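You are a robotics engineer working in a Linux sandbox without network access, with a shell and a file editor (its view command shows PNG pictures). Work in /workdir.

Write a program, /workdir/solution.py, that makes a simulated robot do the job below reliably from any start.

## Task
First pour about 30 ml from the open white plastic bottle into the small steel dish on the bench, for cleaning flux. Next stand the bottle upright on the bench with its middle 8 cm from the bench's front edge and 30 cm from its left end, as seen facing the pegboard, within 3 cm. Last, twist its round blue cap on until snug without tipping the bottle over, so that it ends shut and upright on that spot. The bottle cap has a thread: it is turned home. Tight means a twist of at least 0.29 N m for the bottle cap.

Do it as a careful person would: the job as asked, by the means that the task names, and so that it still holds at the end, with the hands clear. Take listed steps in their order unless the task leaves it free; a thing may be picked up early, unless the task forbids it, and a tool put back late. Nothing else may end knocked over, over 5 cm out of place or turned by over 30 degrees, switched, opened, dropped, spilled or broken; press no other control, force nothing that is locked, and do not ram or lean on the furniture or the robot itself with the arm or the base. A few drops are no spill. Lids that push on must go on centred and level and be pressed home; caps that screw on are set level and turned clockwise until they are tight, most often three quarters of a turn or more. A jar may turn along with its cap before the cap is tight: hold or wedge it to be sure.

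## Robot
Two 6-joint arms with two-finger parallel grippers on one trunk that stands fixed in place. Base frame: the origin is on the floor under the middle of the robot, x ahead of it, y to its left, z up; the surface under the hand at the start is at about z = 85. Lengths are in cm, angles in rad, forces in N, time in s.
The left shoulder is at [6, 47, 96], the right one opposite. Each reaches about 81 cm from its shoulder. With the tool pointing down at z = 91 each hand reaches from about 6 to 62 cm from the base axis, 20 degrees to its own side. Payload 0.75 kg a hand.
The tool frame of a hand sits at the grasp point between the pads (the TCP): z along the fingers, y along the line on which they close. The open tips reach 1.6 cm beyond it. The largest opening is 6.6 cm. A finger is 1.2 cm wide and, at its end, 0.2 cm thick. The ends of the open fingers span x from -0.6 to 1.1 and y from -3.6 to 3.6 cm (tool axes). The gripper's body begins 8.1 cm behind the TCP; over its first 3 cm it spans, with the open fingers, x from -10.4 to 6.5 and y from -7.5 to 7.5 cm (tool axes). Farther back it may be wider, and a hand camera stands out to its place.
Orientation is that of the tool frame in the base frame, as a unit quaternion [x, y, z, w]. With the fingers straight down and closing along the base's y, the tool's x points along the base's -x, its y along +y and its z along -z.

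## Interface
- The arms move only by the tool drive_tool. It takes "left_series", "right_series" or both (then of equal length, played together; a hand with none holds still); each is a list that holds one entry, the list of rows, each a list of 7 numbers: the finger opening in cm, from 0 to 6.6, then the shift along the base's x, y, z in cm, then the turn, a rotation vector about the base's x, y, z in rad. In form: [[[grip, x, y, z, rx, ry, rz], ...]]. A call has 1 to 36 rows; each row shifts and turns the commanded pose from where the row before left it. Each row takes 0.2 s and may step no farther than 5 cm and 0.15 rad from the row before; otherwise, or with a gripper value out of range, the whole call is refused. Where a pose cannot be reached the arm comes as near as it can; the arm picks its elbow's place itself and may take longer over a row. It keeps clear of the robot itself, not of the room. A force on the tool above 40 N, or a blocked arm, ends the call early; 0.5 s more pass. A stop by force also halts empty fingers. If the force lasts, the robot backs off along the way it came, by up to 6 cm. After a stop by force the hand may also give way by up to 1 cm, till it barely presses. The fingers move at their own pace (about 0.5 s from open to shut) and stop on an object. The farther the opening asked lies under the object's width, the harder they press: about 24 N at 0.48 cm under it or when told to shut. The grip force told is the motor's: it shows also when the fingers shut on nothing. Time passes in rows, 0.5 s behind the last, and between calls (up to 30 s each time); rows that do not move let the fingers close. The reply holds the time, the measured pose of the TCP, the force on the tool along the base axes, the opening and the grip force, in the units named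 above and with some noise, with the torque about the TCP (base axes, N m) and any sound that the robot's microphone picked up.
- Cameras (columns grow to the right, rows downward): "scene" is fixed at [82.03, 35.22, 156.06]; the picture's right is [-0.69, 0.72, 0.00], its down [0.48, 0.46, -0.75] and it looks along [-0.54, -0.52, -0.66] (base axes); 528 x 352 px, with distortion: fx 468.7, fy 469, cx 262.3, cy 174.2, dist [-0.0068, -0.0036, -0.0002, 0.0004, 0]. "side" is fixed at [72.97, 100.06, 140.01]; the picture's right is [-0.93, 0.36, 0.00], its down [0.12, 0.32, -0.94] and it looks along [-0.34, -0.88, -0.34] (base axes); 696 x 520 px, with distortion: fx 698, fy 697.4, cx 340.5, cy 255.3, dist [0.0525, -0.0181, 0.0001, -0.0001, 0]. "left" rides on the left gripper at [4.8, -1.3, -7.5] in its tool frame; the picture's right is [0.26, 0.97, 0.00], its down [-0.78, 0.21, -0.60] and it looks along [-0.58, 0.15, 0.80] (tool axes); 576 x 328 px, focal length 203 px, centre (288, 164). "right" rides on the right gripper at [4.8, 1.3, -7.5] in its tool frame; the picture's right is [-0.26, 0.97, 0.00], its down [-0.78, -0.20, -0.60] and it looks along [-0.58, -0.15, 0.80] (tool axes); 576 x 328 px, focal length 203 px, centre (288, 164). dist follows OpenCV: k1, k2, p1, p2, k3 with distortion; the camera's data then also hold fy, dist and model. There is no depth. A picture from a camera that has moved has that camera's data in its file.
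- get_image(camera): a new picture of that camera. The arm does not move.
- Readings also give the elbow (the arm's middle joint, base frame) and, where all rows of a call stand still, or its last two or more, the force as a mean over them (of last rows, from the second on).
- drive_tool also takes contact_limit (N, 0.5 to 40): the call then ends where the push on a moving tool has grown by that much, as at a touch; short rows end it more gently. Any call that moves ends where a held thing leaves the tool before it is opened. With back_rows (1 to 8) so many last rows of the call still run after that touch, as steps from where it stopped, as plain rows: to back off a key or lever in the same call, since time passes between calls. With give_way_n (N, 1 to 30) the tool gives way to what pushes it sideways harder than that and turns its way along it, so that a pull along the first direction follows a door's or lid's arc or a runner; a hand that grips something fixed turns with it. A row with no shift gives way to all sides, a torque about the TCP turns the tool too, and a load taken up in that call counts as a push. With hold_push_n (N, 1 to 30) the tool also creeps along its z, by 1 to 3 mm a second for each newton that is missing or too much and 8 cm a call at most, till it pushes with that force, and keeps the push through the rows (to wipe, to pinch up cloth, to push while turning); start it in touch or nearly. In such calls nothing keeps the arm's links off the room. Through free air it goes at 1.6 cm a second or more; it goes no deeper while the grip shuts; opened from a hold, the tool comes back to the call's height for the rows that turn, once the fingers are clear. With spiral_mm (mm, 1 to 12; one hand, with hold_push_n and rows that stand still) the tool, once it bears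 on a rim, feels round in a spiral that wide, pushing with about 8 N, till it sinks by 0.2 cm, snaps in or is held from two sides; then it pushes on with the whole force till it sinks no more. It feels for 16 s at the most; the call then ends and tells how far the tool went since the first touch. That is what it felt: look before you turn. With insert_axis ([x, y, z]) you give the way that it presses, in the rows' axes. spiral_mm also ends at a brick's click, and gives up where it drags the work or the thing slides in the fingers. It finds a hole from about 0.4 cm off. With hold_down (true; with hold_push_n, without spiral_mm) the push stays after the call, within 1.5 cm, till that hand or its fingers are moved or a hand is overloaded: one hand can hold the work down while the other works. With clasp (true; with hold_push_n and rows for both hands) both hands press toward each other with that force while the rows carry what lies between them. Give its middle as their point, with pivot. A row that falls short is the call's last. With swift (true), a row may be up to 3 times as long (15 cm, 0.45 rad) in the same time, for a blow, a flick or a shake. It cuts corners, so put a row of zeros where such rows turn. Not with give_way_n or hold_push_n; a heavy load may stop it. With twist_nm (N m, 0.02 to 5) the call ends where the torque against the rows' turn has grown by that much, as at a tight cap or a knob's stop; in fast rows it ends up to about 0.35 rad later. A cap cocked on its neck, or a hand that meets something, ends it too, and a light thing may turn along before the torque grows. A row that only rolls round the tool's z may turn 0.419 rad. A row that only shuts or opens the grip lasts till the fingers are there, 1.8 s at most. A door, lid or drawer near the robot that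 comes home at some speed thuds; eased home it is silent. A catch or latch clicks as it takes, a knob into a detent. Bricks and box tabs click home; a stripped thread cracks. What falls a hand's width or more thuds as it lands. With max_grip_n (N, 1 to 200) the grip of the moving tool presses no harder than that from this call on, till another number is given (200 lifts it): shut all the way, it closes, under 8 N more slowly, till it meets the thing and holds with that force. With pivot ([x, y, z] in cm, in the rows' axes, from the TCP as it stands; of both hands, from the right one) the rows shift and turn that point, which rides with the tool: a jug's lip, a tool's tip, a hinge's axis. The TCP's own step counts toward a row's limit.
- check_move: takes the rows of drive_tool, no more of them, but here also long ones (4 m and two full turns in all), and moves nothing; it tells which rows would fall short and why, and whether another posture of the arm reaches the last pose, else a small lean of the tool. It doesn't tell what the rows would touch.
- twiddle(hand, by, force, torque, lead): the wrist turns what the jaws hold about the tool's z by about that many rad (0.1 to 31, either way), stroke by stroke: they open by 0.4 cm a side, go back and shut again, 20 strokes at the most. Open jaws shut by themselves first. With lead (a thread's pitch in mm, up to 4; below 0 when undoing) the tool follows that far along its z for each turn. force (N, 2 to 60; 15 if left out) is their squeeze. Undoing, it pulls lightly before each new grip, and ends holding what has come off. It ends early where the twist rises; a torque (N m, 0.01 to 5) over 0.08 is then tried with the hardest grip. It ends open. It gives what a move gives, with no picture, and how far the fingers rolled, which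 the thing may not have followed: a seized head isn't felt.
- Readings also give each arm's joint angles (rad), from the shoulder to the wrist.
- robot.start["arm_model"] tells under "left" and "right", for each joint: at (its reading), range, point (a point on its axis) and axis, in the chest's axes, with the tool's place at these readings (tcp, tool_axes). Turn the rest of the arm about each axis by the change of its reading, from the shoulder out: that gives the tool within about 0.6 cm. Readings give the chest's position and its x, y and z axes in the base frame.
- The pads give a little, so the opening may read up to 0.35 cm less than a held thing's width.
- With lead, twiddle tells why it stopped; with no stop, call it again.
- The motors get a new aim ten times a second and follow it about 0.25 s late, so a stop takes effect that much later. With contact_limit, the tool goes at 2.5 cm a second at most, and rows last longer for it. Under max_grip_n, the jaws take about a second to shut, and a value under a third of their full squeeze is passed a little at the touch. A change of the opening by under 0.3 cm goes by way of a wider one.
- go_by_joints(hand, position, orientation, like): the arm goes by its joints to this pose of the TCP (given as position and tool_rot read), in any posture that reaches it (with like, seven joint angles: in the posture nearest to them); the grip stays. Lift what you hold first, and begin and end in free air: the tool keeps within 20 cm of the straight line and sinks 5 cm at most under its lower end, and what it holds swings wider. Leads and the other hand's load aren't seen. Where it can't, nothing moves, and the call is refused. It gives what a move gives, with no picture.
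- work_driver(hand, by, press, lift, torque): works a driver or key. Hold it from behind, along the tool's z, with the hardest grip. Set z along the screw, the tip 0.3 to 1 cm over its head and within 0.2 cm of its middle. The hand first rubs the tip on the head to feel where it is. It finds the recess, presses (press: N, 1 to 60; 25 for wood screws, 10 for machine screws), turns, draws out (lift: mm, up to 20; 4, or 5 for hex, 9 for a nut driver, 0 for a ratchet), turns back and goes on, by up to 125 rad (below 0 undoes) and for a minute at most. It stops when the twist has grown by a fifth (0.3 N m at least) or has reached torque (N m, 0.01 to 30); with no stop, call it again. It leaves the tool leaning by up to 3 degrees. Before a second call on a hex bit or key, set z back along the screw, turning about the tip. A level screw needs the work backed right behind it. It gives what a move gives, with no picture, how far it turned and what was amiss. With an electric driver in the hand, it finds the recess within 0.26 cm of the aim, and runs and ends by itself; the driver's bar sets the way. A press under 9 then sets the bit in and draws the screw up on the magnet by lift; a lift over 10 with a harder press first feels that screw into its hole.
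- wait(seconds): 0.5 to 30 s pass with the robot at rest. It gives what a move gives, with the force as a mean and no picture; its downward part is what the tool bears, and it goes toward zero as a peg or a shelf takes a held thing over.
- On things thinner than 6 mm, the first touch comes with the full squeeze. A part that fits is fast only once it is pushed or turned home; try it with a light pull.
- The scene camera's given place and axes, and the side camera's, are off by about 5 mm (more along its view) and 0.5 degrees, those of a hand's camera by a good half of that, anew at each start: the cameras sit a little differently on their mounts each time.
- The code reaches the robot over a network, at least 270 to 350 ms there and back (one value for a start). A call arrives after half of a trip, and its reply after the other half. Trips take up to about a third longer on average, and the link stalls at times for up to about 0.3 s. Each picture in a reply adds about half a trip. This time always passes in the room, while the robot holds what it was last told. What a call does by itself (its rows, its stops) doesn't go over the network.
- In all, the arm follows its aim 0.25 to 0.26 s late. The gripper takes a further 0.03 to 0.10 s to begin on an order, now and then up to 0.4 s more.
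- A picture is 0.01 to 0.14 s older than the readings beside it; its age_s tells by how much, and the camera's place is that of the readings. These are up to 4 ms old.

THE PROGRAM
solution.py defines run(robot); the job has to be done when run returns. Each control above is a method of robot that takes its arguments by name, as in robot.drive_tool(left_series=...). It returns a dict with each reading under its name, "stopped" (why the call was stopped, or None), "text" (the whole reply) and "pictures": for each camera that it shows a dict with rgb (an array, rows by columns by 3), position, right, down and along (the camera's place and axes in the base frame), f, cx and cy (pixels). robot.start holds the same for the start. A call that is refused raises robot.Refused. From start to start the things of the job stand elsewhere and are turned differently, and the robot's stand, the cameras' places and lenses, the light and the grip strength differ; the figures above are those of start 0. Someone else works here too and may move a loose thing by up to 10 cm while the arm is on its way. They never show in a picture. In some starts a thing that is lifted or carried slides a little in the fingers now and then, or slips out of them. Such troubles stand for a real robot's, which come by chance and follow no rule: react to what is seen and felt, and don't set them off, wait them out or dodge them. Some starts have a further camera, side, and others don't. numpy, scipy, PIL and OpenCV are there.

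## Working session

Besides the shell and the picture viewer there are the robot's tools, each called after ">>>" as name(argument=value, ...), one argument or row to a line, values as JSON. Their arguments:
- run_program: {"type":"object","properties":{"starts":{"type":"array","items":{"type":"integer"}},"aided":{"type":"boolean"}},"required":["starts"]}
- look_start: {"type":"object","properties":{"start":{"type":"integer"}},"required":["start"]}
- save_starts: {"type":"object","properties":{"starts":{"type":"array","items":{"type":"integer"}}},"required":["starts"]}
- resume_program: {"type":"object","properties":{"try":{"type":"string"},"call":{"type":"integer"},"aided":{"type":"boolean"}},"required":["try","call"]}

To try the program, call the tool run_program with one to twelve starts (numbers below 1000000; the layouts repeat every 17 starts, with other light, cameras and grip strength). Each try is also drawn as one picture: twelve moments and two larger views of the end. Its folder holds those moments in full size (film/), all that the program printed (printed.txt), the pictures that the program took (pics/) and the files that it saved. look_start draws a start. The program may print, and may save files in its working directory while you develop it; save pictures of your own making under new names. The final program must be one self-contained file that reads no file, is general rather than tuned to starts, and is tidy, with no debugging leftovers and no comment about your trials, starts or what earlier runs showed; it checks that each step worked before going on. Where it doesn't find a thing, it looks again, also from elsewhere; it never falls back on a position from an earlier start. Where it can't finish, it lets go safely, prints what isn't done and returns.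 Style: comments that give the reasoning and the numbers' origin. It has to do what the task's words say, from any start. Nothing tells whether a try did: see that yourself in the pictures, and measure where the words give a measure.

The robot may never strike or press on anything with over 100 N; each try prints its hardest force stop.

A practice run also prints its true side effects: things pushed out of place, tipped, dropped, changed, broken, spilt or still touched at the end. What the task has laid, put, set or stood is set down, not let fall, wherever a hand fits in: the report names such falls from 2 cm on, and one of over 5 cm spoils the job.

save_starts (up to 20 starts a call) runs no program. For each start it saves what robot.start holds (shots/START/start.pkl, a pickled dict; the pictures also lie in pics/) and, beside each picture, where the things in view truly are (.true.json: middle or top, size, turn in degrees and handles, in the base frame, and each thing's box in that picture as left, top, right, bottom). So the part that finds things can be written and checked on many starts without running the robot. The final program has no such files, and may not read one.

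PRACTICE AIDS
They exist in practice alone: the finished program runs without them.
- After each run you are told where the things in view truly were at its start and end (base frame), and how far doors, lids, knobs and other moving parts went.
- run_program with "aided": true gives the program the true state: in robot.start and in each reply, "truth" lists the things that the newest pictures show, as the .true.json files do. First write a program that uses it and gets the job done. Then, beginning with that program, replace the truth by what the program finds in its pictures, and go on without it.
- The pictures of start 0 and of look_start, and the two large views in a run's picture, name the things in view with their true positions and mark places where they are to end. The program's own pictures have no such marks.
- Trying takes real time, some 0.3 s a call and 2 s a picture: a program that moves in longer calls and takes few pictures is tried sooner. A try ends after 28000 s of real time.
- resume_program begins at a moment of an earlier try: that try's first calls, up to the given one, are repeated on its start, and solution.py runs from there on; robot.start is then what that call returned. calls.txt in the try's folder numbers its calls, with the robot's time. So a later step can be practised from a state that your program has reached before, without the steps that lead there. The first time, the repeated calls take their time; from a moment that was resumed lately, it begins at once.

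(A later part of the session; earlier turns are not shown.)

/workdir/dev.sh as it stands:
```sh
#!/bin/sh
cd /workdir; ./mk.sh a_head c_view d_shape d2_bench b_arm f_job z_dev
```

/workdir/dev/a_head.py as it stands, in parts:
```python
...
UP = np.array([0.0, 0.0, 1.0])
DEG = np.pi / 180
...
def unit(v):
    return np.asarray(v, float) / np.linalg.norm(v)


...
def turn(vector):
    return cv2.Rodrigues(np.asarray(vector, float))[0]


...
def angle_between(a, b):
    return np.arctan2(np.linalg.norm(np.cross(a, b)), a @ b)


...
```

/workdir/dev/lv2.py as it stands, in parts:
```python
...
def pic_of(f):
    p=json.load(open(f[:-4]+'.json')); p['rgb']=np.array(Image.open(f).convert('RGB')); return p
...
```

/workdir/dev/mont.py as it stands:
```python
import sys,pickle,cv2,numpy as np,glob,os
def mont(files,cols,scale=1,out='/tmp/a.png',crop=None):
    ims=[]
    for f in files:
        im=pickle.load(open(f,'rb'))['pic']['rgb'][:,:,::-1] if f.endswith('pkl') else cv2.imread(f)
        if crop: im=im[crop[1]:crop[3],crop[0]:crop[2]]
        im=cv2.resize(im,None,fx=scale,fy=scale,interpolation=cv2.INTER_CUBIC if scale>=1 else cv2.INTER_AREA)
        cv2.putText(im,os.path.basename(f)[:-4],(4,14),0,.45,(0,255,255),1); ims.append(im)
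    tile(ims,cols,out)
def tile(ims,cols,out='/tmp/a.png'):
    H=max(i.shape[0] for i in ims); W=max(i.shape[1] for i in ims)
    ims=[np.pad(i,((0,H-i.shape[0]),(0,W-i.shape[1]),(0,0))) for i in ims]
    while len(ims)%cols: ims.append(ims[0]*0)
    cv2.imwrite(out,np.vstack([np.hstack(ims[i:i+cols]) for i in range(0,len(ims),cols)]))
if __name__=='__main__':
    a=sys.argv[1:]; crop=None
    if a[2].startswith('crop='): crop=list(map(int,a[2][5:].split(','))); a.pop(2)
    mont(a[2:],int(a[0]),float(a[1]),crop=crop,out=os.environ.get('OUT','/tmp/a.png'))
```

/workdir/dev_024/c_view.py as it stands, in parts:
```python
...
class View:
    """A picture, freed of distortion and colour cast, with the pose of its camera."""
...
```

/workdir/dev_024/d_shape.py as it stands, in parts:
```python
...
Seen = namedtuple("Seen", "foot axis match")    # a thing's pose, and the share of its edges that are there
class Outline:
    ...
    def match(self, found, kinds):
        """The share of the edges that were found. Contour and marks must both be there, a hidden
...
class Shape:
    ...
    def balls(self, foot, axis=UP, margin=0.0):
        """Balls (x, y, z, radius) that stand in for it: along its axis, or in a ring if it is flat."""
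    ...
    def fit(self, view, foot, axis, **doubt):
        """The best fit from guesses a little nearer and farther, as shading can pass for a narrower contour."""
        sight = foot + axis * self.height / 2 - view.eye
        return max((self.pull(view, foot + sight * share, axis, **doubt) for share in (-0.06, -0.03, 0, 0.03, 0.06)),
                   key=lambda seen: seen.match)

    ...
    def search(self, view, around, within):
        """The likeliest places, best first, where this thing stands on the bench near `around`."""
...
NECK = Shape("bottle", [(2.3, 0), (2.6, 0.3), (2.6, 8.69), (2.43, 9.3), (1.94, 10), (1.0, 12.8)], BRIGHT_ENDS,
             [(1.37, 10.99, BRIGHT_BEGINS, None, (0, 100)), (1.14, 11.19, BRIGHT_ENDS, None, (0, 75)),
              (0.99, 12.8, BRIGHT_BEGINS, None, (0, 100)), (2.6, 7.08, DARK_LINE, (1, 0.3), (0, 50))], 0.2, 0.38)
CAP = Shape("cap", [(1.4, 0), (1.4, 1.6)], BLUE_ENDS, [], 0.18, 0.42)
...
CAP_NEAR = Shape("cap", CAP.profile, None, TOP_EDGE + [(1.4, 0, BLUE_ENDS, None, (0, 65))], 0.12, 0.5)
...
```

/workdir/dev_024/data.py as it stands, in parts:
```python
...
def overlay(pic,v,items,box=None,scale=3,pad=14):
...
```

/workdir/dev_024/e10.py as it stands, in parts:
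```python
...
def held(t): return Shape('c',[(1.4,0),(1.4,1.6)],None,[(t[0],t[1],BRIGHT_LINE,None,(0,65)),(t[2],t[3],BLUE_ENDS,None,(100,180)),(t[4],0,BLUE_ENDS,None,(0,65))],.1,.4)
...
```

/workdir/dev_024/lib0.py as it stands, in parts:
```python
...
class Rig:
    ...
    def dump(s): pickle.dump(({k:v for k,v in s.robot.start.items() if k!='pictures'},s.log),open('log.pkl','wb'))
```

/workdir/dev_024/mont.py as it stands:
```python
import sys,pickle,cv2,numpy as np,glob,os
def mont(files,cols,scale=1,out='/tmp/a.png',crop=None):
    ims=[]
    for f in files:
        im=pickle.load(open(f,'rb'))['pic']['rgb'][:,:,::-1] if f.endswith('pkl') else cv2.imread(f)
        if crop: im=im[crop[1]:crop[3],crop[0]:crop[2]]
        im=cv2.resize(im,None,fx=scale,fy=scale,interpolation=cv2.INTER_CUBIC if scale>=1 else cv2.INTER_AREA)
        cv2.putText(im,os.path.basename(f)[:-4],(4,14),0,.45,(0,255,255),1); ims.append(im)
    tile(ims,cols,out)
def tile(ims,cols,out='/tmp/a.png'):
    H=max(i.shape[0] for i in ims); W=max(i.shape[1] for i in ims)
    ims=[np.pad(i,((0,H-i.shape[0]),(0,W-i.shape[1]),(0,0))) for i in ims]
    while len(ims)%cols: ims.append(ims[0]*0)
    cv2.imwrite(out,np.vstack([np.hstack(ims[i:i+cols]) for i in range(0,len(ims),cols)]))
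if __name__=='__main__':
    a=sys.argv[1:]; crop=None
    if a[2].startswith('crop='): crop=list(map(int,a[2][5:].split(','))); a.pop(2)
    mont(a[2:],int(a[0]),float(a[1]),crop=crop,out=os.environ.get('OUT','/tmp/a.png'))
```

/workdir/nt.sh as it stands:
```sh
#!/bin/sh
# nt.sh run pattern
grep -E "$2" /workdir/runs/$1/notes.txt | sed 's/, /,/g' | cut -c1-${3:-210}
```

View /workdir/runs/035_start303/film.png

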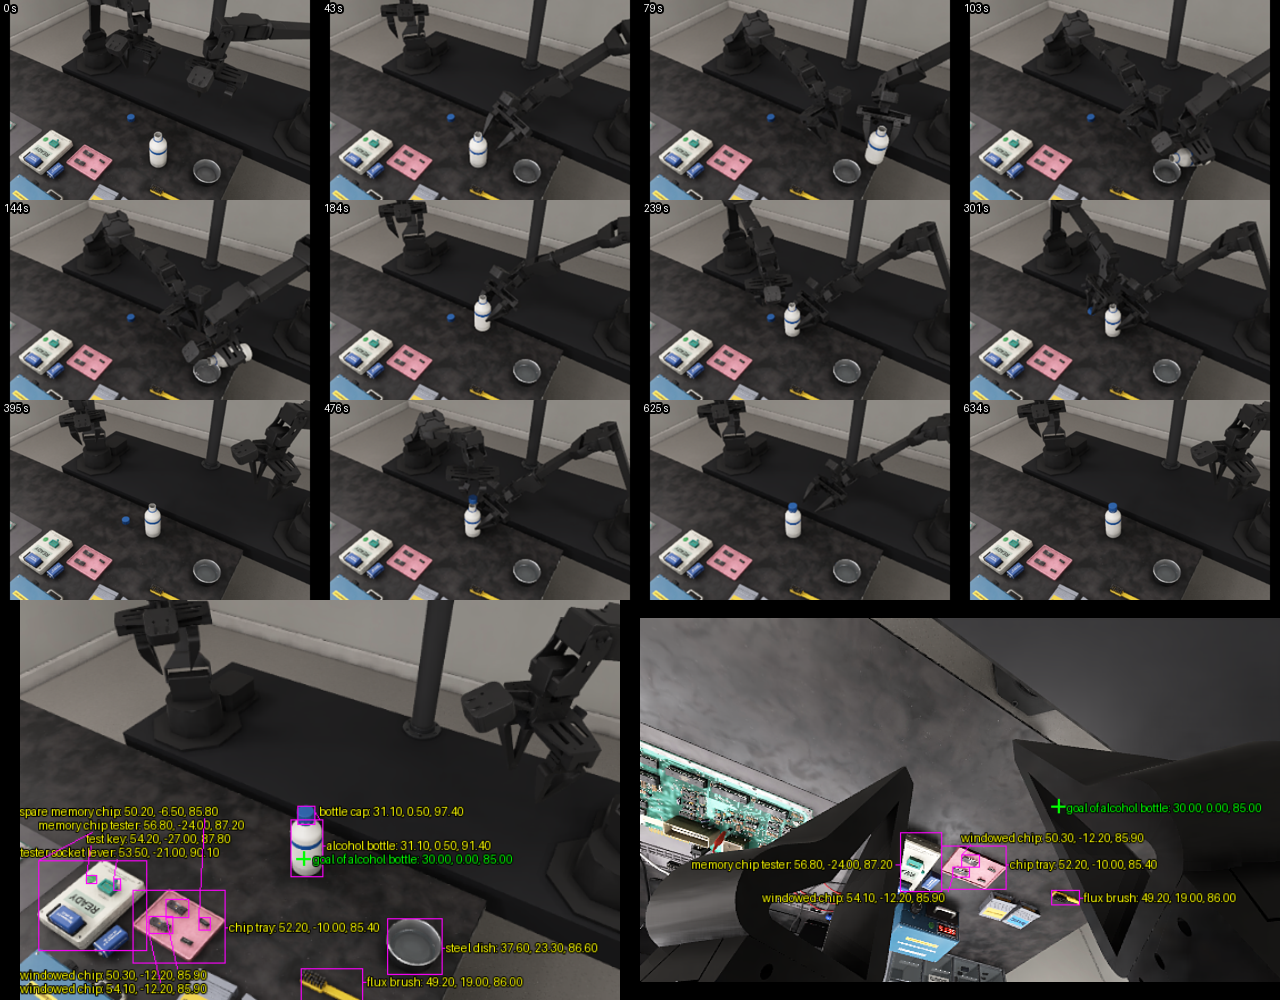

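```bash
cd /workdir && P=runs/035_start303/pics; for n in 173 176 179 182 194 196 199 201 206 210 240 274 301 305 311; do echo $n $(cat $P/${n}_right.json | cut -c1-150); done; ls runs/035_start303/film; sed -n '160,200p' runs/035_start303/calls.txt | awk '{printf "%s:%s:%s ",$1,$2,substr($4,1,3)}'; python3 dev/mont.py 2 1.25 $P/201_right.png $P/206_right.png $P/210_right.png $P/240_right.png $P/305_right.png runs/035_start303/film/*301*
```

```text
173 {"position": [29.45, -15.55, 111.06], "right": [-0.993, 0.0146, 0.1169], "down": [0.0842, 0.7826, 0.6169], "along": [-0.0825, 0.6224, -0.7783], "f": 2
176 {"position": [25.63, -11.57, 101.95], "right": [-0.4429, 0.8951, 0.0524], "down": [0.7692, 0.3493, 0.5353], "along": [0.4608, 0.2773, -0.8431], "f": 2
179 {"position": [28.33, -4.62, 101.22], "right": [0.9436, 0.3219, -0.077], "down": [0.309, -0.7733, 0.5536], "along": [0.1187, -0.5462, -0.8292], "f": 20
182 {"position": [28.27, -5.26, 96.65], "right": [0.9446, 0.3249, -0.0462], "down": [0.3012, -0.8023, 0.5155], "along": [0.1304, -0.5008, -0.8556], "f": 2
194 {"position": [28.15, -5.11, 94.85], "right": [0.9436, 0.3283, -0.0425], "down": [0.2977, -0.7855, 0.5425], "along": [0.1447, -0.5246, -0.839], "f": 20
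196 {"position": [28.18, -5.12, 94.79], "right": [0.9436, 0.3286, -0.042], "down": [0.2975, -0.785, 0.5435], "along": [0.1457, -0.5253, -0.8384], "f": 203
199 {"position": [28.27, -5.05, 95.96], "right": [0.9457, 0.3219, -0.0447], "down": [0.293, -0.785, 0.5459], "along": [0.1407, -0.5294, -0.8367], "f": 203
201 {"position": [28.27, -5.08, 96.67], "right": [0.9455, 0.3225, -0.0452], "down": [0.2936, -0.7845, 0.5462], "along": [0.1407, -0.5297, -0.8364], "f": 2
206 {"position": [35.92, 1.33, 114.78], "right": [0.2707, -0.9568, -0.1064], "down": [-0.7703, -0.2816, 0.5721], "along": [-0.5774, -0.0729, -0.8132], "f"
210 {"position": [32.89, 1.1, 110.43], "right": [0.2709, -0.962, -0.0332], "down": [-0.9153, -0.2681, 0.3008], "along": [-0.2983, -0.0511, -0.9531], "f":
240 {"position": [33.62, 1.19, 114.85], "right": [0.2729, -0.9615, -0.0345], "down": [-0.902, -0.2682, 0.3382], "along": [-0.3344, -0.0612, -0.9404], "f":
274 {"position": [29.21, -15.57, 113.0], "right": [-0.9969, 0.0142, 0.0771], "down": [0.0593, 0.7798, 0.6233], "along": [-0.0512, 0.6259, -0.7782], "f": 2
301 {"position": [29.62, -6.19, 96.85], "right": [0.8914, 0.4522, -0.0317], "down": [0.3963, -0.7432, 0.5391], "along": [0.2203, -0.493, -0.8417], "f": 20
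305 {"position": [36.63, 0.02, 113.45], "right": [-0.0041, -0.9971, -0.0762], "down": [-0.7988, -0.0426, 0.6], "along": [-0.6015, 0.0633, -0.7963], "f": 2
311 {"position": [36.23, 2.0, 110.18], "right": [0.2726, -0.9602, -0.0611], "down": [-0.7449, -0.2508, 0.6183], "along": [-0.609, -0.1231, -0.7836], "f":
00_0s.png
01_43s.png
02_79s.png
03_103s.png
04_144s.png
05_184s.png
06_239s.png
07_301s.png
08_395s.png
09_476s.png
10_625s.png
11_634s.png
160:255.1:dri 161:256.1:dri 162:257.1:dri 163:258.2:dri 164:259.2:dri 165:260.2:dri 166:262.3:dri 167:262.6:get 168:264.3:dri 169:264.7:get 170:266.2:dri 171:266.5:get 172:268.0:dri 173:268.3:get 174:271.2:dri 175:279.2:dri 176:283.7:dri 177:284.0:get 178:288.4:dri 179:290.4:dri 180:292.4:dri 181:292.7:get 182:294.5:dri 183:298.0:dri 184:301.4:dri 185:302.6:dri 186:304.3:dri 187:305.5:dri 188:306.9:dri 189:309.6:dri 190:316.2:dri 191:316.5:get 192:322.4:dri 193:326.8:dri 194:327.1:get 195:328.7:get 196:331.3:dri 197:333.4:dri 198:333.7:get 199:336.3:dri 200:338.3:dri 
```

View /tmp/a.png

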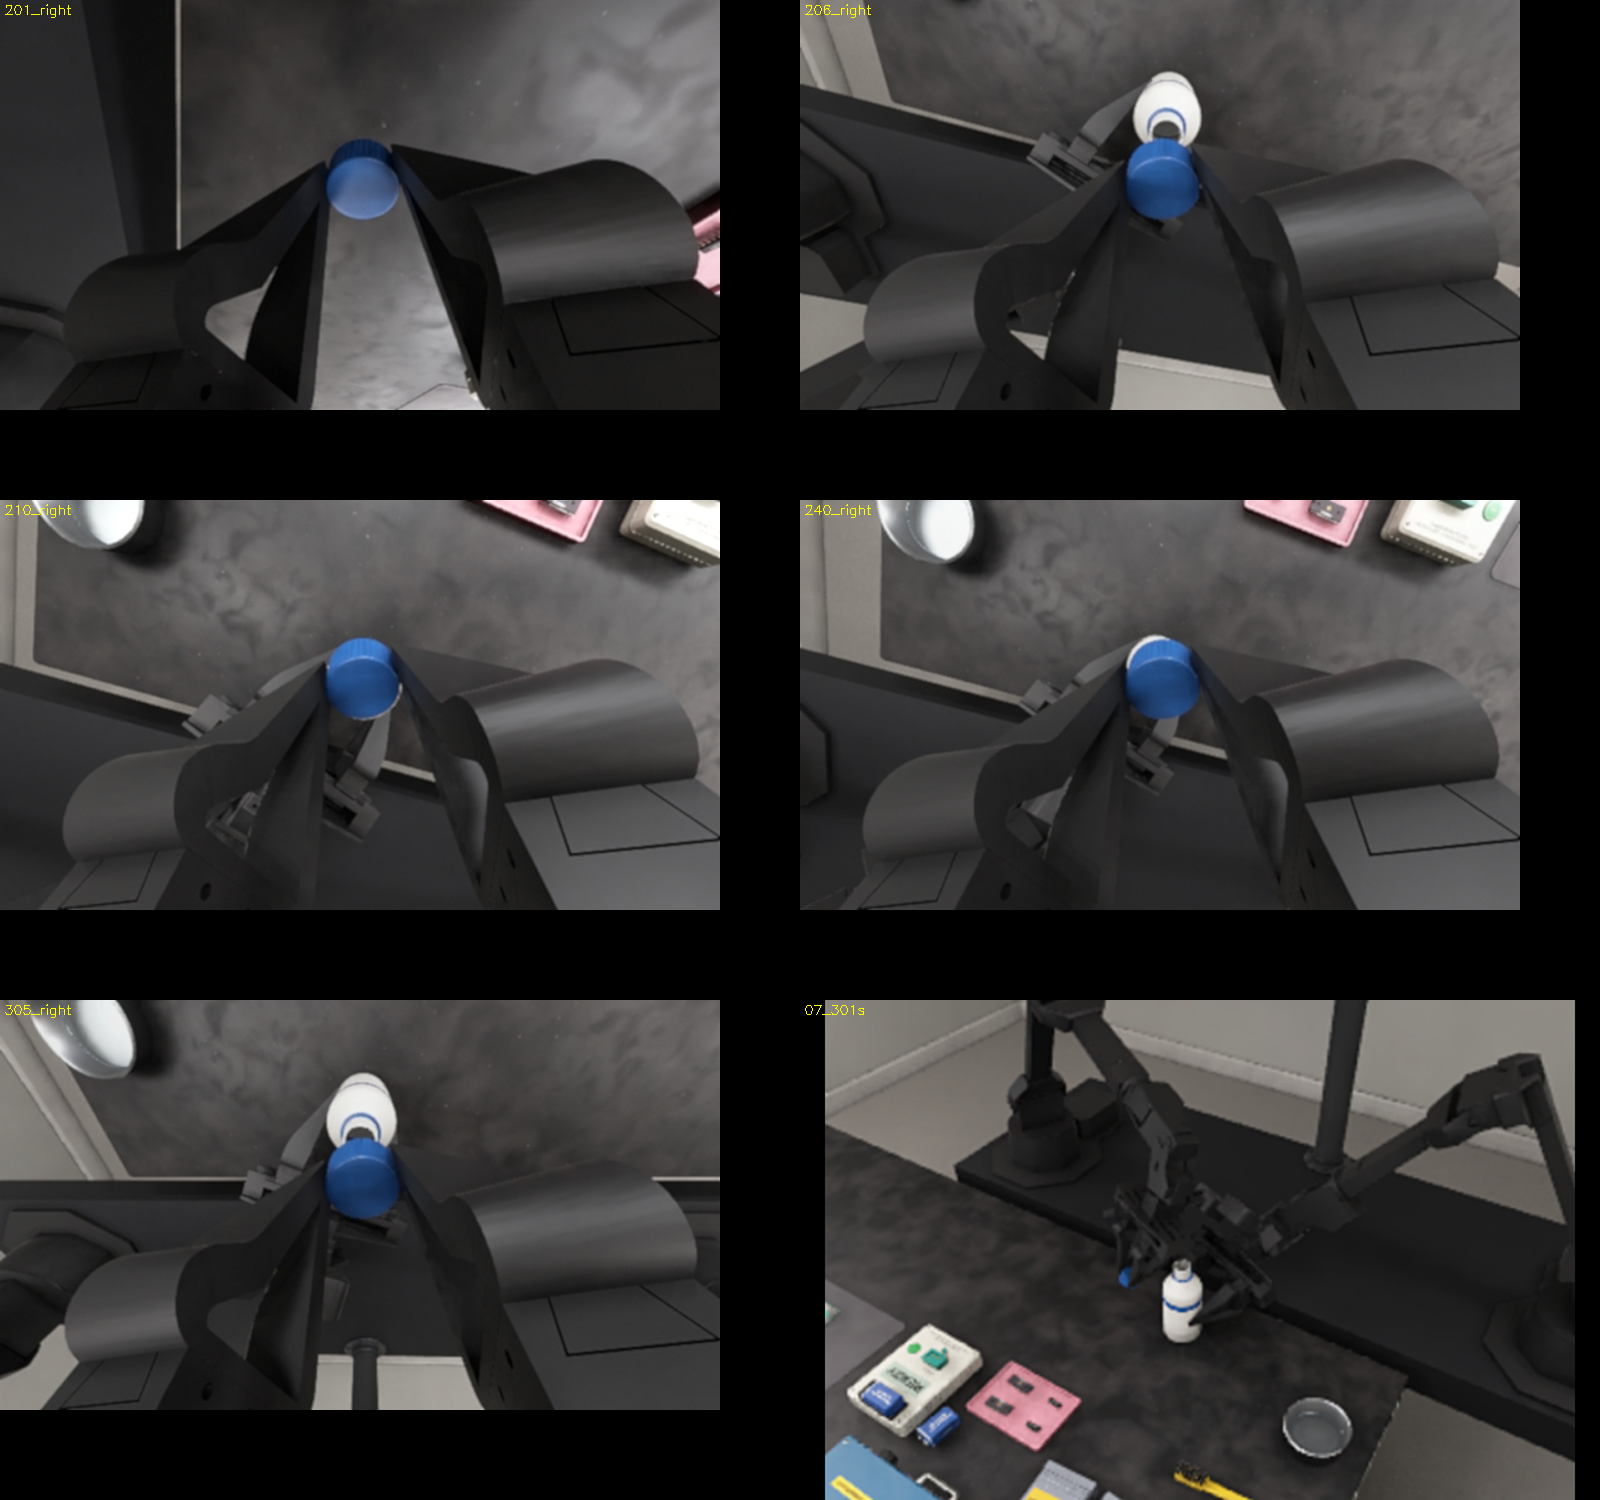

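```bash
cd /workdir && for d in runs/02[345]_*; do echo -n "${d:5:3}${d:14}: "; grep " mouth " $d/notes.txt | head -2 | sed 's/.*mouth \[[^]]*\] \(\[[^]]*\]\) \([0-9.]*\).*/\1 \2/' | tr '\n' ' '; echo; done | paste - - | column -t -s$'\t'
cat > dev/t303.py <<'E'
import sys; sys.path.insert(0,'/workdir/dev')
from lv2 import *
from mont import tile
ims=[]
for n in ('206','305'):
    p=pic_of(f'runs/035_start303/pics/{n}_right.png'); v=View(p)
    cam=np.array([[-0.26,0.97,0],[-0.78,-0.20,-0.60],[-0.58,-0.15,0.80]]); rot=Rotation.from_matrix(v.axes.T@cam).as_matrix(); place=v.eye-rot@np.array([4.8,1.3,-7.5]); v.hand=(place,rot,2.6)
    cap=CAP_NEAR.fit(v,place+rot@[0,0,1.9],-rot[:,2]); print(place,cap)
    v.screens=list(CAP.balls(cap.foot,cap.axis,margin=-0.1))
    F=NECK.search(v,np.array([31.1,.5,97.8]),4)
    for f in F: print(np.round(f.foot,1),np.round(f.axis[:2]/DEG,1),round(f.match,2))
    for f in F[:3]: ims.append(overlay(p,v,[(NECK,f)],box=(240,40,350,150),scale=4))
tile(ims,3)
E
python3 dev/t303.py
```

```text
[ 31.11178746   0.8499325  107.18851613] Seen(foot=array([ 30.85062085,   0.88673162, 105.17203697]), axis=array([ 0.02905342, -0.12914888,  0.99119951]), match=0.7423917732074682)
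[29.3  1.6 86.4] [ 3.6 -2.7] 0.65
[ 31.62857894   0.64465215 105.99509577] Seen(foot=array([ 31.30048052,   0.70000221, 103.92133445]), axis=array([ 0.03965669, -0.09807424,  0.99438865]), match=0.6905147603866012)
[29.4  1.8 86.1] [ 4.  -2.9] 0.66
[29.6  1.8 87.1] [ 0.6 -4.1] 0.25bash: column: command not found
```

View /tmp/a.png

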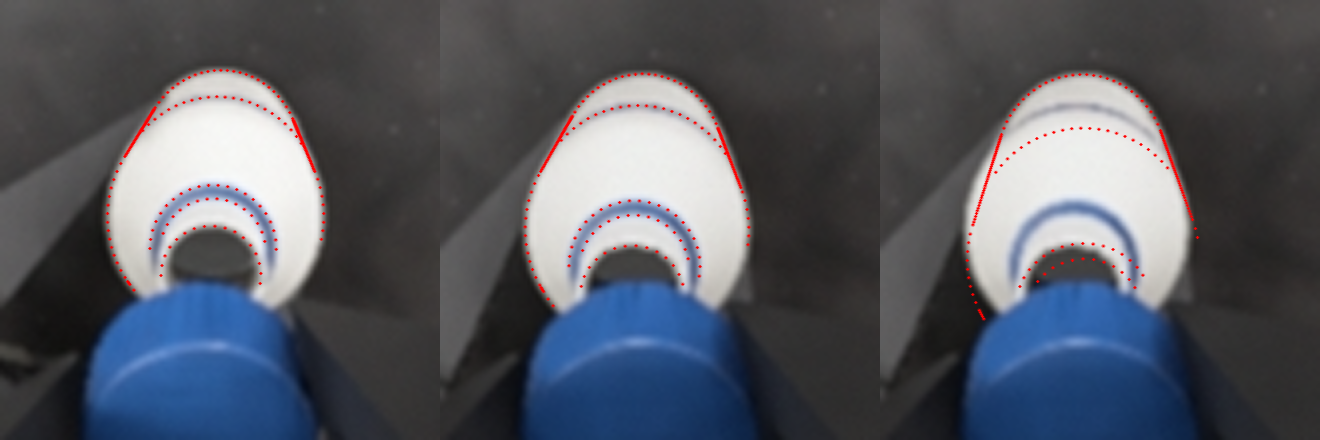

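```bash
cd /workdir && cat > dev/t303b.py <<'E'
import sys; sys.path.insert(0,'/workdir/dev')
from lv2 import *
from mont import tile
ims=[]; held=None
cam=np.array([[-0.26,0.97,0],[-0.78,-0.20,-0.60],[-0.58,-0.15,0.80]])
for n in ('196','199','201','206','210','305'):
    p=pic_of(f'runs/035_start303/pics/{n}_right.png'); v=View(p)
    rot=Rotation.from_matrix(v.axes.T@cam).as_matrix(); place=v.eye-rot@np.array([4.8,1.3,-7.5]); v.hand=(place,rot,2.6)
    if held is None: held=Seen(np.array([0,0,1.9]),np.array([0,0,-1.]),.5); d=dict(lean=1.5*DEG)
    else: d={} if n in('199','201') else dict(lean=1.5*DEG)
    foot,axis=place+rot@held.foot,rot@held.axis
    s=CAP_NEAR.fit(v,foot,axis,**d); f=lambda s:(np.round((s.foot-place)@rot,2),np.round((s.axis@rot)[:2]/DEG,1),round(s.match,2))
    O=[CAP_NEAR.fit(v,place+r@(foot-place)-UP*drop,r@axis) for r in [turn(rot[:,1]*a*DEG) for a in(-20,-10,0,10,20)] for drop in(0,.7,1.4,2.1)]
    o=max(O,key=lambda o:o.match); print(n,*f(s),'| best other',*f(o))
    if n<'206': held=Seen((s.foot-place)@rot,s.axis@rot,s.match)
    if n in('201','206','210'): ims+=[overlay(p,v,[(CAP_NEAR,x)],box=(245,95,335,185),scale=5) for x in(s,o)]
tile([ims[i] for i in(0,2,4,1,3,5)],3)
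E
python3 dev/t303b.py
```

```text
196 [-0.33  0.08  2.  ] [-0.1 -0.2] 0.8 | best other [-0.31  0.07  1.99] [-0.5 -0.2] 0.8
199 [-0.35  0.06  2.03] [0.2 0.1] 0.79 | best other [-0.35  0.06  2.03] [0.2 0.1] 0.79
201 [-0.38  0.05  2.06] [0.5 0.2] 0.79 | best other [-0.37  0.05  2.05] [0.1 0.2] 0.79
206 [-0.31  0.04  2.01] [0.7 1.2] 0.73 | best other [-0.35  0.02  2.03] [1.6 1.7] 0.75
210 [-0.34  0.04  2.1 ] [1.4 0.7] 0.68 | best other [-0.34  0.03  2.1 ] [1.2 1. ] 0.69
305 [-0.33  0.04  2.07] [1.5 1. ] 0.69 | best other [-0.35  0.02  2.09] [2.2 1.4] 0.7
```

View /tmp/a.png

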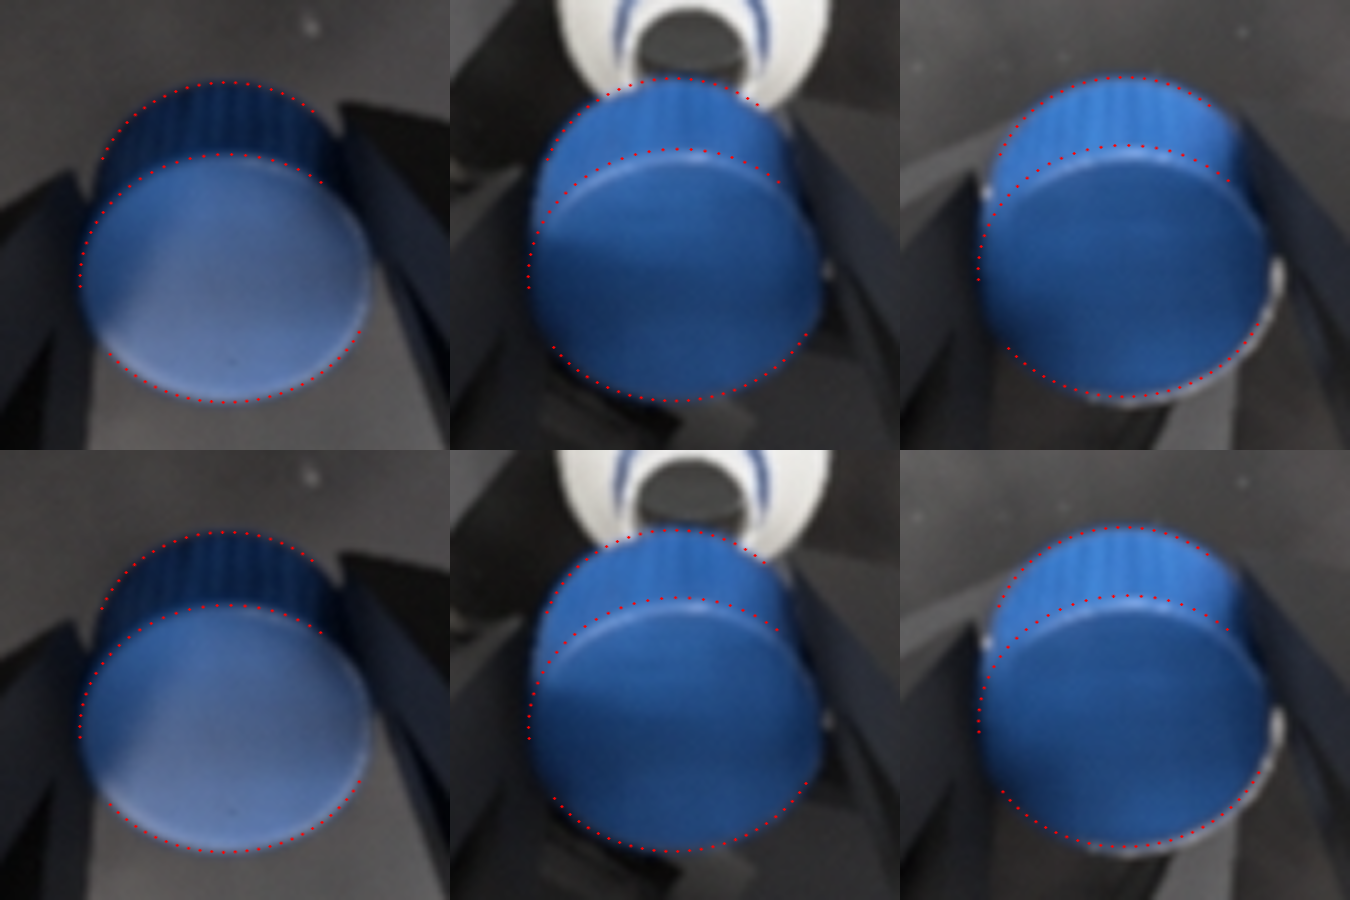

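```bash
cd /workdir && cat > dev/t303c.py <<'E'
import sys; sys.path.insert(0,'/workdir/dev')
from lv2 import *
from mont import tile
cam=np.array([[-0.26,0.97,0],[-0.78,-0.20,-0.60],[-0.58,-0.15,0.80]]); rng=np.random.default_rng(0); ims=[]
for it in range(14):
  held=None; mount=np.array([0.35,-0.06,-0.1])+rng.normal(0,[.15,.05,.25]); op=rng.uniform(2.45,2.7)
  for n in ('196','201','206'):
    p=pic_of(f'runs/035_start303/pics/{n}_right.png'); v=View(p)
    rot=Rotation.from_matrix(v.axes.T@cam).as_matrix(); place=v.eye-rot@np.array([4.8,1.3,-7.5]); v.hand=(place,rot,op); v.eye=v.eye+rot@mount
    if held is None: held=Seen(np.array([-.33,0.08,2.0])+mount,unit(np.r_[rng.normal(0,.03,2),-1.]),.5)
    foot,axis=place+rot@held.foot,rot@held.axis
    s=CAP_NEAR.fit(v,foot,axis,**({} if n=='201' else dict(lean=1.5*DEG))); f=lambda s:(np.round((s.foot-place)@rot,2),np.round((s.axis@rot)[:2]/DEG,1),round(s.match,2))
    if n=='206':
        O=[CAP_NEAR.fit(v,place+r@(foot-place)-UP*drop,r@axis) for r in [turn(rot[:,1]*a*DEG) for a in(-20,-10,0,10,20)] for drop in(0,.7,1.4,2.1)]
        o=max(O,key=lambda o:o.match); t=max([x for x in O if angle_between(x.axis,axis)>10*DEG],key=lambda o:o.match)
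        print(round(held.match,2),*f(s),'| best',*f(o),'| tilted',*f(t))
        if it<3: ims.append(overlay(p,v,[(CAP_NEAR,t)],box=(245,95,335,185),scale=5))
    held=Seen((s.foot-place)@rot,s.axis@rot,s.match)
tile(ims,3)
E
python3 dev/t303c.py; ./dev.sh
```

```text
0.77 [ 0.06 -0.03  2.06] [0.7 1.2] 0.7 | best [ 0.04 -0.04  2.08] [1.2 1.8] 0.72 | tilted [ 0.19 -0.    1.48] [20.5  6.8] 0.66
0.81 [0.23 0.03 1.73] [0.8 1.3] 0.76 | best [0.21 0.01 1.75] [1.2 1.8] 0.78 | tilted [0.36 0.05 1.15] [20.6  6.7] 0.68
0.78 [-0.31 -0.03  1.59] [0.7 1.2] 0.71 | best [-0.34 -0.05  1.61] [1.5 1.7] 0.72 | tilted [-0.18 -0.    1.01] [20.6  6.8] 0.67
0.77 [0.1  0.03 1.87] [0.7 1.2] 0.7 | best [0.07 0.01 1.89] [1.5 1.7] 0.72 | tilted [0.23 0.07 1.29] [20.6  6.5] 0.67
0.81 [ 0.17 -0.02  1.72] [0.8 1.3] 0.75 | best [ 0.14 -0.03  1.74] [1.5 1.7] 0.77 | tilted [0.3  0.01 1.14] [20.6  6.6] 0.68
0.8 [-0.11 -0.03  1.86] [0.7 1.3] 0.74 | best [-0.14 -0.05  1.88] [1.5 1.7] 0.75 | tilted [ 0.02 -0.    1.29] [20.6  6.7] 0.68
0.78 [-0.06 -0.03  2.1 ] [0.7 1.3] 0.72 | best [-0.09 -0.04  2.12] [1.5 1.7] 0.73 | tilted [0.07 0.   1.52] [20.6  6.7] 0.67
0.8 [0.24 0.02 1.97] [0.8 1.3] 0.75 | best [0.21 0.   2.  ] [1.5 1.7] 0.77 | tilted [0.37 0.05 1.39] [20.6  6.7] 0.68
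0.78 [0.31 0.04 1.99] [0.7 1.2] 0.71 | best [0.28 0.03 2.02] [1.5 1.7] 0.73 | tilted [0.44 0.08 1.41] [20.6  6.5] 0.65
0.8 [-0.16 -0.01  2.02] [0.8 1.3] 0.74 | best [-0.19 -0.02  2.03] [1.5 1.7] 0.76 | tilted [-0.03  0.03  1.43] [20.5  6.8] 0.68
0.8 [-0.03 -0.09  2.34] [0.8 1.3] 0.74 | best [-0.04 -0.1   2.35] [1.2 1.8] 0.75 | tilted [ 0.1  -0.05  1.76] [20.6  6.7] 0.67
0.77 [0.28 0.04 2.06] [0.7 1.3] 0.7 | best [0.25 0.03 2.09] [1.5 1.7] 0.72 | tilted [0.41 0.08 1.48] [20.5  6.6] 0.65
0.81 [ 0.18 -0.06  2.36] [0.8 1.4] 0.76 | best [ 0.17 -0.07  2.37] [1.2 1.8] 0.77 | tilted [ 0.32 -0.03  1.78] [20.6  6.8] 0.69
0.81 [0.04 0.08 1.96] [0.7 1.2] 0.74 | best [0.01 0.06 1.98] [1.6 1.8] 0.76 | tilted [0.18 0.11 1.37] [20.6  6.7] 0.67
```

>>> run_program(
  starts=[303,301],
  aided=true,
)

```text
start 303: the program ran to its end; ended at 435 s after 258 calls; force stops 0; side effects: none; picture: runs/036_start303/film.png
truly, at the start (base frame, cm): alcohol bottle middle [40.4, 8.2, 91.4], turned -100.0 degrees; steel dish middle [37.6, 23.3, 86.6], turned -161.0 degrees; bench left end top [41.0, 10.0, 85.0], turned -90.0 degrees; bottle cap middle [30.0, -10.0, 85.8], turned -90.0 degrees; flux brush middle [49.2, 19.0, 86.0], turned -86.0 degrees; spare memory chip middle [50.2, -6.5, 85.8], turned -95.0 degrees; windowed chip middle [50.3, -12.2, 85.9], turned -92.0 degrees; chip tray middle [52.2, -10.0, 85.4], turned -90.0 degrees; tester socket lever middle [53.5, -21.0, 90.1], turned to 0.0 degrees (shut 0.0, open 85.0); spare memory chip middle [54.2, -6.5, 85.8], turned -86.0 degrees; windowed chip middle [54.1, -12.2, 85.9], turned -87.0 degrees; test key middle [54.2, -27.0, 87.8], slid to -0.0 (shut 0.0, open 0.2); cartridge middle [60.9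, 9.8, 86.0], turned -93.0 degrees; memory chip tester middle [56.8, -24.0, 87.2], turned -90.0 degrees; block battery middle [60.2, -16.4, 85.8], turned -6.0 degrees; cartridge middle [60.9, 2.3, 86.0], turned -85.0 degrees
truly, at the end (base frame, cm): alcohol bottle middle [30.5, 0.0, 91.4], turned -99.0 degrees; steel dish middle [37.6, 23.3, 86.6], turned -160.0 degrees; bench left end top [41.0, 10.0, 85.0], turned -90.0 degrees; bottle cap middle [30.5, 0.0, 97.4], turned -82.0 degrees; tester socket lever middle [53.5, -21.0, 90.1], turned to 0.0 degrees (shut 0.0, open 85.0); test key middle [54.2, -27.0, 87.8], slid to -0.0 (shut 0.0, open 0.2); flux brush middle [49.2, 19.0, 86.0], turned -86.0 degrees; windowed chip middle [50.3, -12.2, 85.9], turned -92.0 degrees; memory chip tester middle [56.8, -24.0, 87.2], turned -90.0 degrees; windowed chip middle [54.1, -12.2, 85.9], turned -87.0 degrees; chip tray middle [52.2, -10.0, 85.4], turned -90.0 degrees; spare memory chip middle [50.2, -6.5, 85.8], turned -95.0 degrees
truly, parts that move: tester socket lever turns from 0 (shut) to 85 (open) degrees: 0 at the start, 0 to 0 on the way, 0 at the end; test key slides from 0 (shut) to 2 (open) mm: -0 at the start, -0 to -0 on the way, -0 at the end; eraser start key slides from 0 (shut) to 2 (open) mm: -0 at the start, -0 to -0 on the way, -0 at the end; eraser drawer slides from 0 (shut) to 85 (open) mm: 0 at the start, 0 to 0 on the way, 0 at the end
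Done: about 31 ml are poured, the bottle stands on its spot, and its cap is tight.

start 301: the program ran to its end; ended at 378 s after 224 calls; force stops 0; side effects: none; picture: runs/036_start301/film.png
truly, at the start (base frame, cm): alcohol bottle middle [42.9, -9.6, 91.4], turned -93.0 degrees; steel dish middle [31.8, 4.2, 86.6], turned 174.0 degrees; bench left end top [41.0, 5.0, 85.0], turned -90.0 degrees; bottle cap middle [30.0, -15.0, 85.8], turned -90.0 degrees; flux brush middle [49.2, -0.1, 86.0], turned -86.0 degrees; tester socket lever middle [53.5, -26.0, 90.1], turned to 0.0 degrees (shut 0.0, open 85.0); windowed chip middle [50.3, -17.2, 85.9], turned -92.0 degrees; spare memory chip middle [50.2, -11.5, 85.8], turned -95.0 degrees; chip tray middle [52.2, -15.0, 85.4], turned -90.0 degrees; windowed chip middle [54.1, -17.2, 85.9], turned -87.0 degrees; test key middle [54.2, -32.0, 87.8], slid to -0.0 (shut 0.0, open 0.2); spare memory chip middle [54.2, -11.5, 85.8], turned -86.0 degrees; memory chip tester middle [56.8, -29.0, 87.2], turned -90.0 degrees; cartridge middle [60.9, 4.8, 86.0], turned -93.0 degrees; cartridge middle [60.9, -2.7, 86.0], turned -85.0 degrees; block battery middle [60.2, -21.4, 85.8], turned -6.0 degrees
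truly, at the end (base frame, cm): alcohol bottle middle [29.6, -4.9, 91.4], turned -94.0 degrees; steel dish middle [31.8, 4.2, 86.6], turned 174.0 degrees; bench left end top [41.0, 5.0, 85.0], turned -90.0 degrees; bottle cap middle [29.6, -4.9, 97.4], turned -97.0 degrees; tester socket lever middle [53.5, -26.0, 90.1], turned to 0.0 degrees (shut 0.0, open 85.0); test key middle [54.2, -32.0, 87.8], slid to -0.0 (shut 0.0, open 0.2); windowed chip middle [50.3, -17.2, 85.9], turned -92.0 degrees; spare memory chip middle [50.2, -11.5, 85.8], turned -95.0 degrees; memory chip tester middle [56.8, -29.0, 87.2], turned -90.0 degrees; chip tray middle [52.2, -15.0, 85.4], turned -90.0 degrees; windowed chip middle [54.1, -17.2, 85.9], turned -87.0 degrees
truly, parts that move: tester socket lever turns from 0 (shut) to 85 (open) degrees: 0 at the start, 0 to 0 on the way, 0 at the end; test key slides from 0 (shut) to 2 (open) mm: -0 at the start, -0 to -0 on the way, -0 at the end; eraser timer dial turns from 0 (shut) to 270 (open) degrees: 0 at the start, 0 to 0 on the way, 0 at the end; eraser drawer slides from 0 (shut) to 85 (open) mm: 0 at the start, 0 to 0 on the way, 0 at the end
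Done: about 25 ml are poured, the bottle stands on its spot, and its cap is tight.
```

```bash
cd /workdir && ./nt.sh 036_start303 "calibrate|bench|hold right| mouth " 150 | head -14; ./nt.sh 036_start301 " tilt|poured" 100 | tail -6; cat > dev/t303d.py <<'E'
import sys; sys.path.insert(0,'/workdir/dev')
from lv2 import *
from mont import tile
cam=np.array([[-0.26,0.97,0],[-0.78,-0.20,-0.60],[-0.58,-0.15,0.80]]); rng=np.random.default_rng(1); ims=[]
p=pic_of(f'runs/035_start303/pics/206_right.png')
for it in range(400):
    mount=np.array([0.35,-0.06,-0.1])+rng.normal(0,[.15,.05,.25]); op=rng.uniform(2.45,2.7); v=View(p)
    rot=Rotation.from_matrix(v.axes.T@cam).as_matrix(); place=v.eye-rot@np.array([4.8,1.3,-7.5]); v.hand=(place,rot,op); v.eye=v.eye+rot@mount
    held=Seen(np.array([-.35,0.06,2.03])+mount+rng.normal(0,.03,3),unit(np.r_[rng.normal(0,.04,2),-1.]),.5)
    s=CAP_NEAR.fit(v,place+rot@held.foot,rot@held.axis,lean=1.5*DEG); f=lambda s:(np.round((s.foot-place)@rot,2),np.round((s.axis@rot)[:2]/DEG,1),round(s.match,2))
    if s.match<0.66 or angle_between(s.axis,rot@held.axis)>8*DEG: print(it,np.round(held.axis[:2]/DEG,1),*f(s))
E
python3 dev/t303d.py | head
```

```text
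257 c153 p60   calibrate [29.29,-9.61,86.82] [-1.83,1.32] [0.1,-0.05] [-0.03,0.05,-0.44,0.05,-0.02,0.05,-0.05,0.11,0.18]
271 c164 p61  bench [29.31,-9.75,86.85] 0.23 [1.4,2.8,16.6]
276 c169 p63   hold right [-0.06,-0.03,1.88] [-0.0,0.01,-1.0] 0.81 slid 0.04 <c [30.0,-10.0,85.8] t0 y-90>
278 c171 p64   hold right [-0.06,-0.02,1.86] [0.0,0.01,-1.0] 0.8 slid 0.03 <c [30.1,-9.9,86.9] t0 y-90>
280 c173 p65   hold right [-0.08,0.0,1.89] [0.0,0.01,-1.0] 0.8 slid 0.05 <c [30.1,-9.9,87.7] t0 y-90>
294 c177 p66   hold right [-0.0,-0.35,2.9] [0.02,-0.0,-1.0] 0.66 slid 1.08 <c [31.6,0.1,105.4] t5 y152>
294 c177 p66  mouth [30.11,-0.23,97.28] [1.91,3.56] 0.67 cap [31.22,0.28,103.3] <c [31.6,0.1,105.4] t5 y152> <b [30.6,-0.1,91.6] t0 y-100>
303 c181 p67   hold right [-0.22,-0.2,1.9] [0.03,0.01,-1.0] 0.74 slid 1.03 <c [31.0,-0.1,100.8] t4 y173>
303 c181 p67  mouth [30.11,0.36,98.67] [-1.4,-3.43] 0.65 cap [30.2,0.06,100.18] <c [31.0,-0.1,100.8] t4 y173> <b [30.6,-0.1,91.7] t1 y-100>
314 c189 p68   hold right [-0.31,-0.21,2.02] [0.04,0.02,-1.0] 0.69 slid 0.15 <c [30.8,-0.1,98.9] t3 y174>
314 c189 p68  mouth [29.9,0.19,98.63] [0.33,-0.14] 0.54 cap [29.85,0.07,98.21] <c [30.8,-0.1,98.9] t3 y174> <b [30.7,-0.1,91.7] t1 y-100>
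324 c196 p69   hold right [-0.26,-0.16,1.98] [0.05,0.03,-1.0] 0.67 slid 0.09 <c [30.8,-0.1,99.0] t4 y174>
324 c196 p69  mouth [29.89,0.21,98.64] [0.31,-0.04] 0.52 cap [29.87,0.11,98.26] <c [30.8,-0.1,99.0] t4 y174> <b [30.7,-0.1,91.7] t1 y-100>
333 c203 p70   hold right [-0.31,-0.22,2.02] [0.04,0.03,-1.0] 0.7 slid 0.09 <c [30.6,0.1,98.9] t4 y174>
141 c88 p38  tilt 82.2 82.37 0.39 -1.18 0.71 <b [28.3,10.3,91.3] t80 y-146>
144 c92 p40  tilt 83.6 83.34 0.57 3.6 0.73 <b [28.3,10.2,91.6] t81 y-146>
148 c96 p42  tilt 85.0 85.19 0.87 11.85 0.75 <b [28.3,10.2,91.7] t83 y-147>
151 c100 p44  tilt 86.4 86.33 1.14 19.57 0.71 <b [28.1,10.2,92.0] t84 y-146>
154 c104 p46  tilt 87.21 87.07 1.29 23.98 0.75 <b [28.4,10.2,91.9] t84 y-147>
160 c107 p47  poured 24.88
11 [-2.  -3.5] [ 0.11 -0.01  2.09] [-0.1 -1.2] 0.65
13 [ 5.8 -2.3] [ 0.05 -0.03  2.09] [ 3.3 -1.2] 0.66
48 [-2.5 -2.6] [-0.01  0.1   1.94] [-0.8 -1.7] 0.6
58 [ 3.2 -3.4] [0.15 0.06 1.52] [ 2.  -1.6] 0.66
65 [-7.  -0.8] [ 0.06 -0.05  2.1 ] [-6.3 -1. ] 0.55
76 [-6.2 -2.4] [-0.07  0.09  1.96] [-5.8 -2. ] 0.56
77 [-3.9 -1.3] [0.23 0.02 2.13] [-0.6 -0.2] 0.63
78 [-2.  -5.3] [-0.01  0.01  0.99] [-1.6 -4.8] 0.54
95 [ 8.5 -0.1] [ 0.16 -0.02  1.94] [7.6 0.2] 0.54
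99 [ 0.1 -4.9] [0.37 0.06 1.75] [ 0.2 -3.2] 0.6
```

View /tmp/a.png

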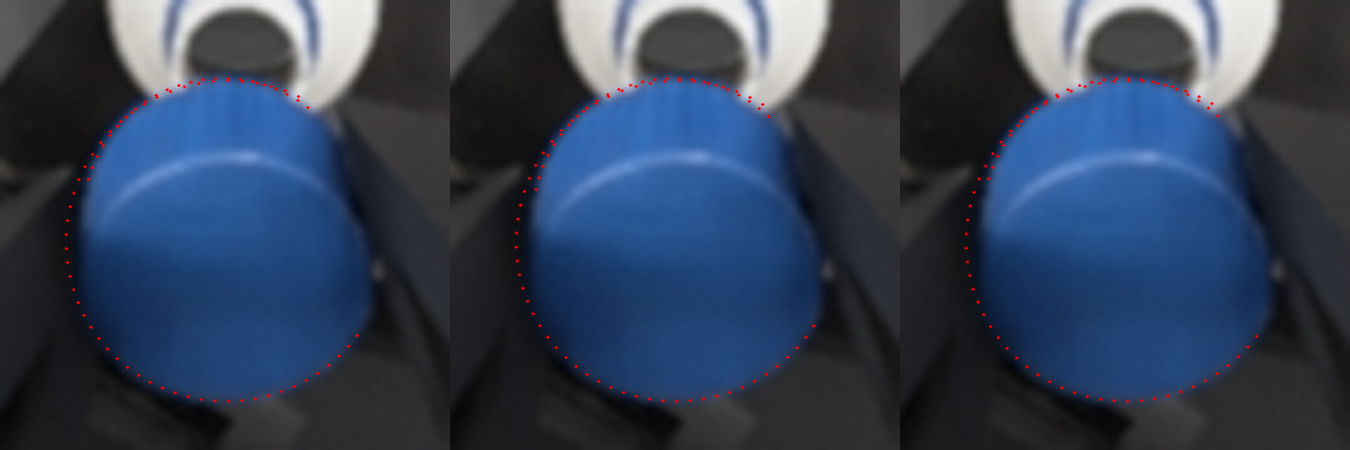

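```bash
cd /workdir && grep -H "hold right" runs/0{22,23,24,25,36}_*/notes.txt | sed 's/, /,/g' | awk '{n++; if ($10>0.3) print substr($1,6,12),$3,$6,$7,$8,$10} END {print n}' | head -40
cat > dev/capset.py <<'E'
import sys; sys.path.insert(0,'/workdir/dev')
from lv2 import *
import re
out={}
for d in sorted(glob.glob('runs/02[2345]_*')+glob.glob('runs/036_*')):
    seq=[]; 
    for l in open(d+'/notes.txt'):
        m=re.match(r'\d+ c\d+ p(\d+) +hold right (\[.*?\]) (\[.*?\]) ([\d.]+)',l)
        if m:
            f=glob.glob(d+'/p%03d_right_*.pkl'%int(m[1]))[0]; tag=f.split('_')[-1][:-4]
            if tag in('cap','seat'): seq.append((f,tag,np.array(eval(m[2])),np.array(eval(m[3])),float(m[4])))
    if seq: out[d[5:]]=seq
pickle.dump(out,open('/tmp/capset.pkl','wb')); print(len(out),sum(map(len,out.values())))
E
python3 dev/capset.py; nproc
```

```text
022_start1/n p60 [-0.09,-0.24,2.45] [-0.0,0.01,-1.0] 0.75 0.47
022_start11/ p73 [-0.12,-0.26,1.69] [0.01,0.01,-1.0] 0.74 0.33
022_start13/ p70 [0.12,-0.25,1.92] [0.02,0.02,-1.0] 0.75 0.31
025_start218 p73 [0.08,-0.17,1.26] [-0.0,0.02,-1.0] 0.77 0.56
025_start218 p74 [-0.05,-0.11,1.82] [0.02,0.03,-1.0] 0.75 0.59
036_start303 p66 [-0.0,-0.35,2.9] [0.02,-0.0,-1.0] 0.66 1.08
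036_start303 p67 [-0.22,-0.2,1.9] [0.03,0.01,-1.0] 0.74 1.03
290
40 231
2
```

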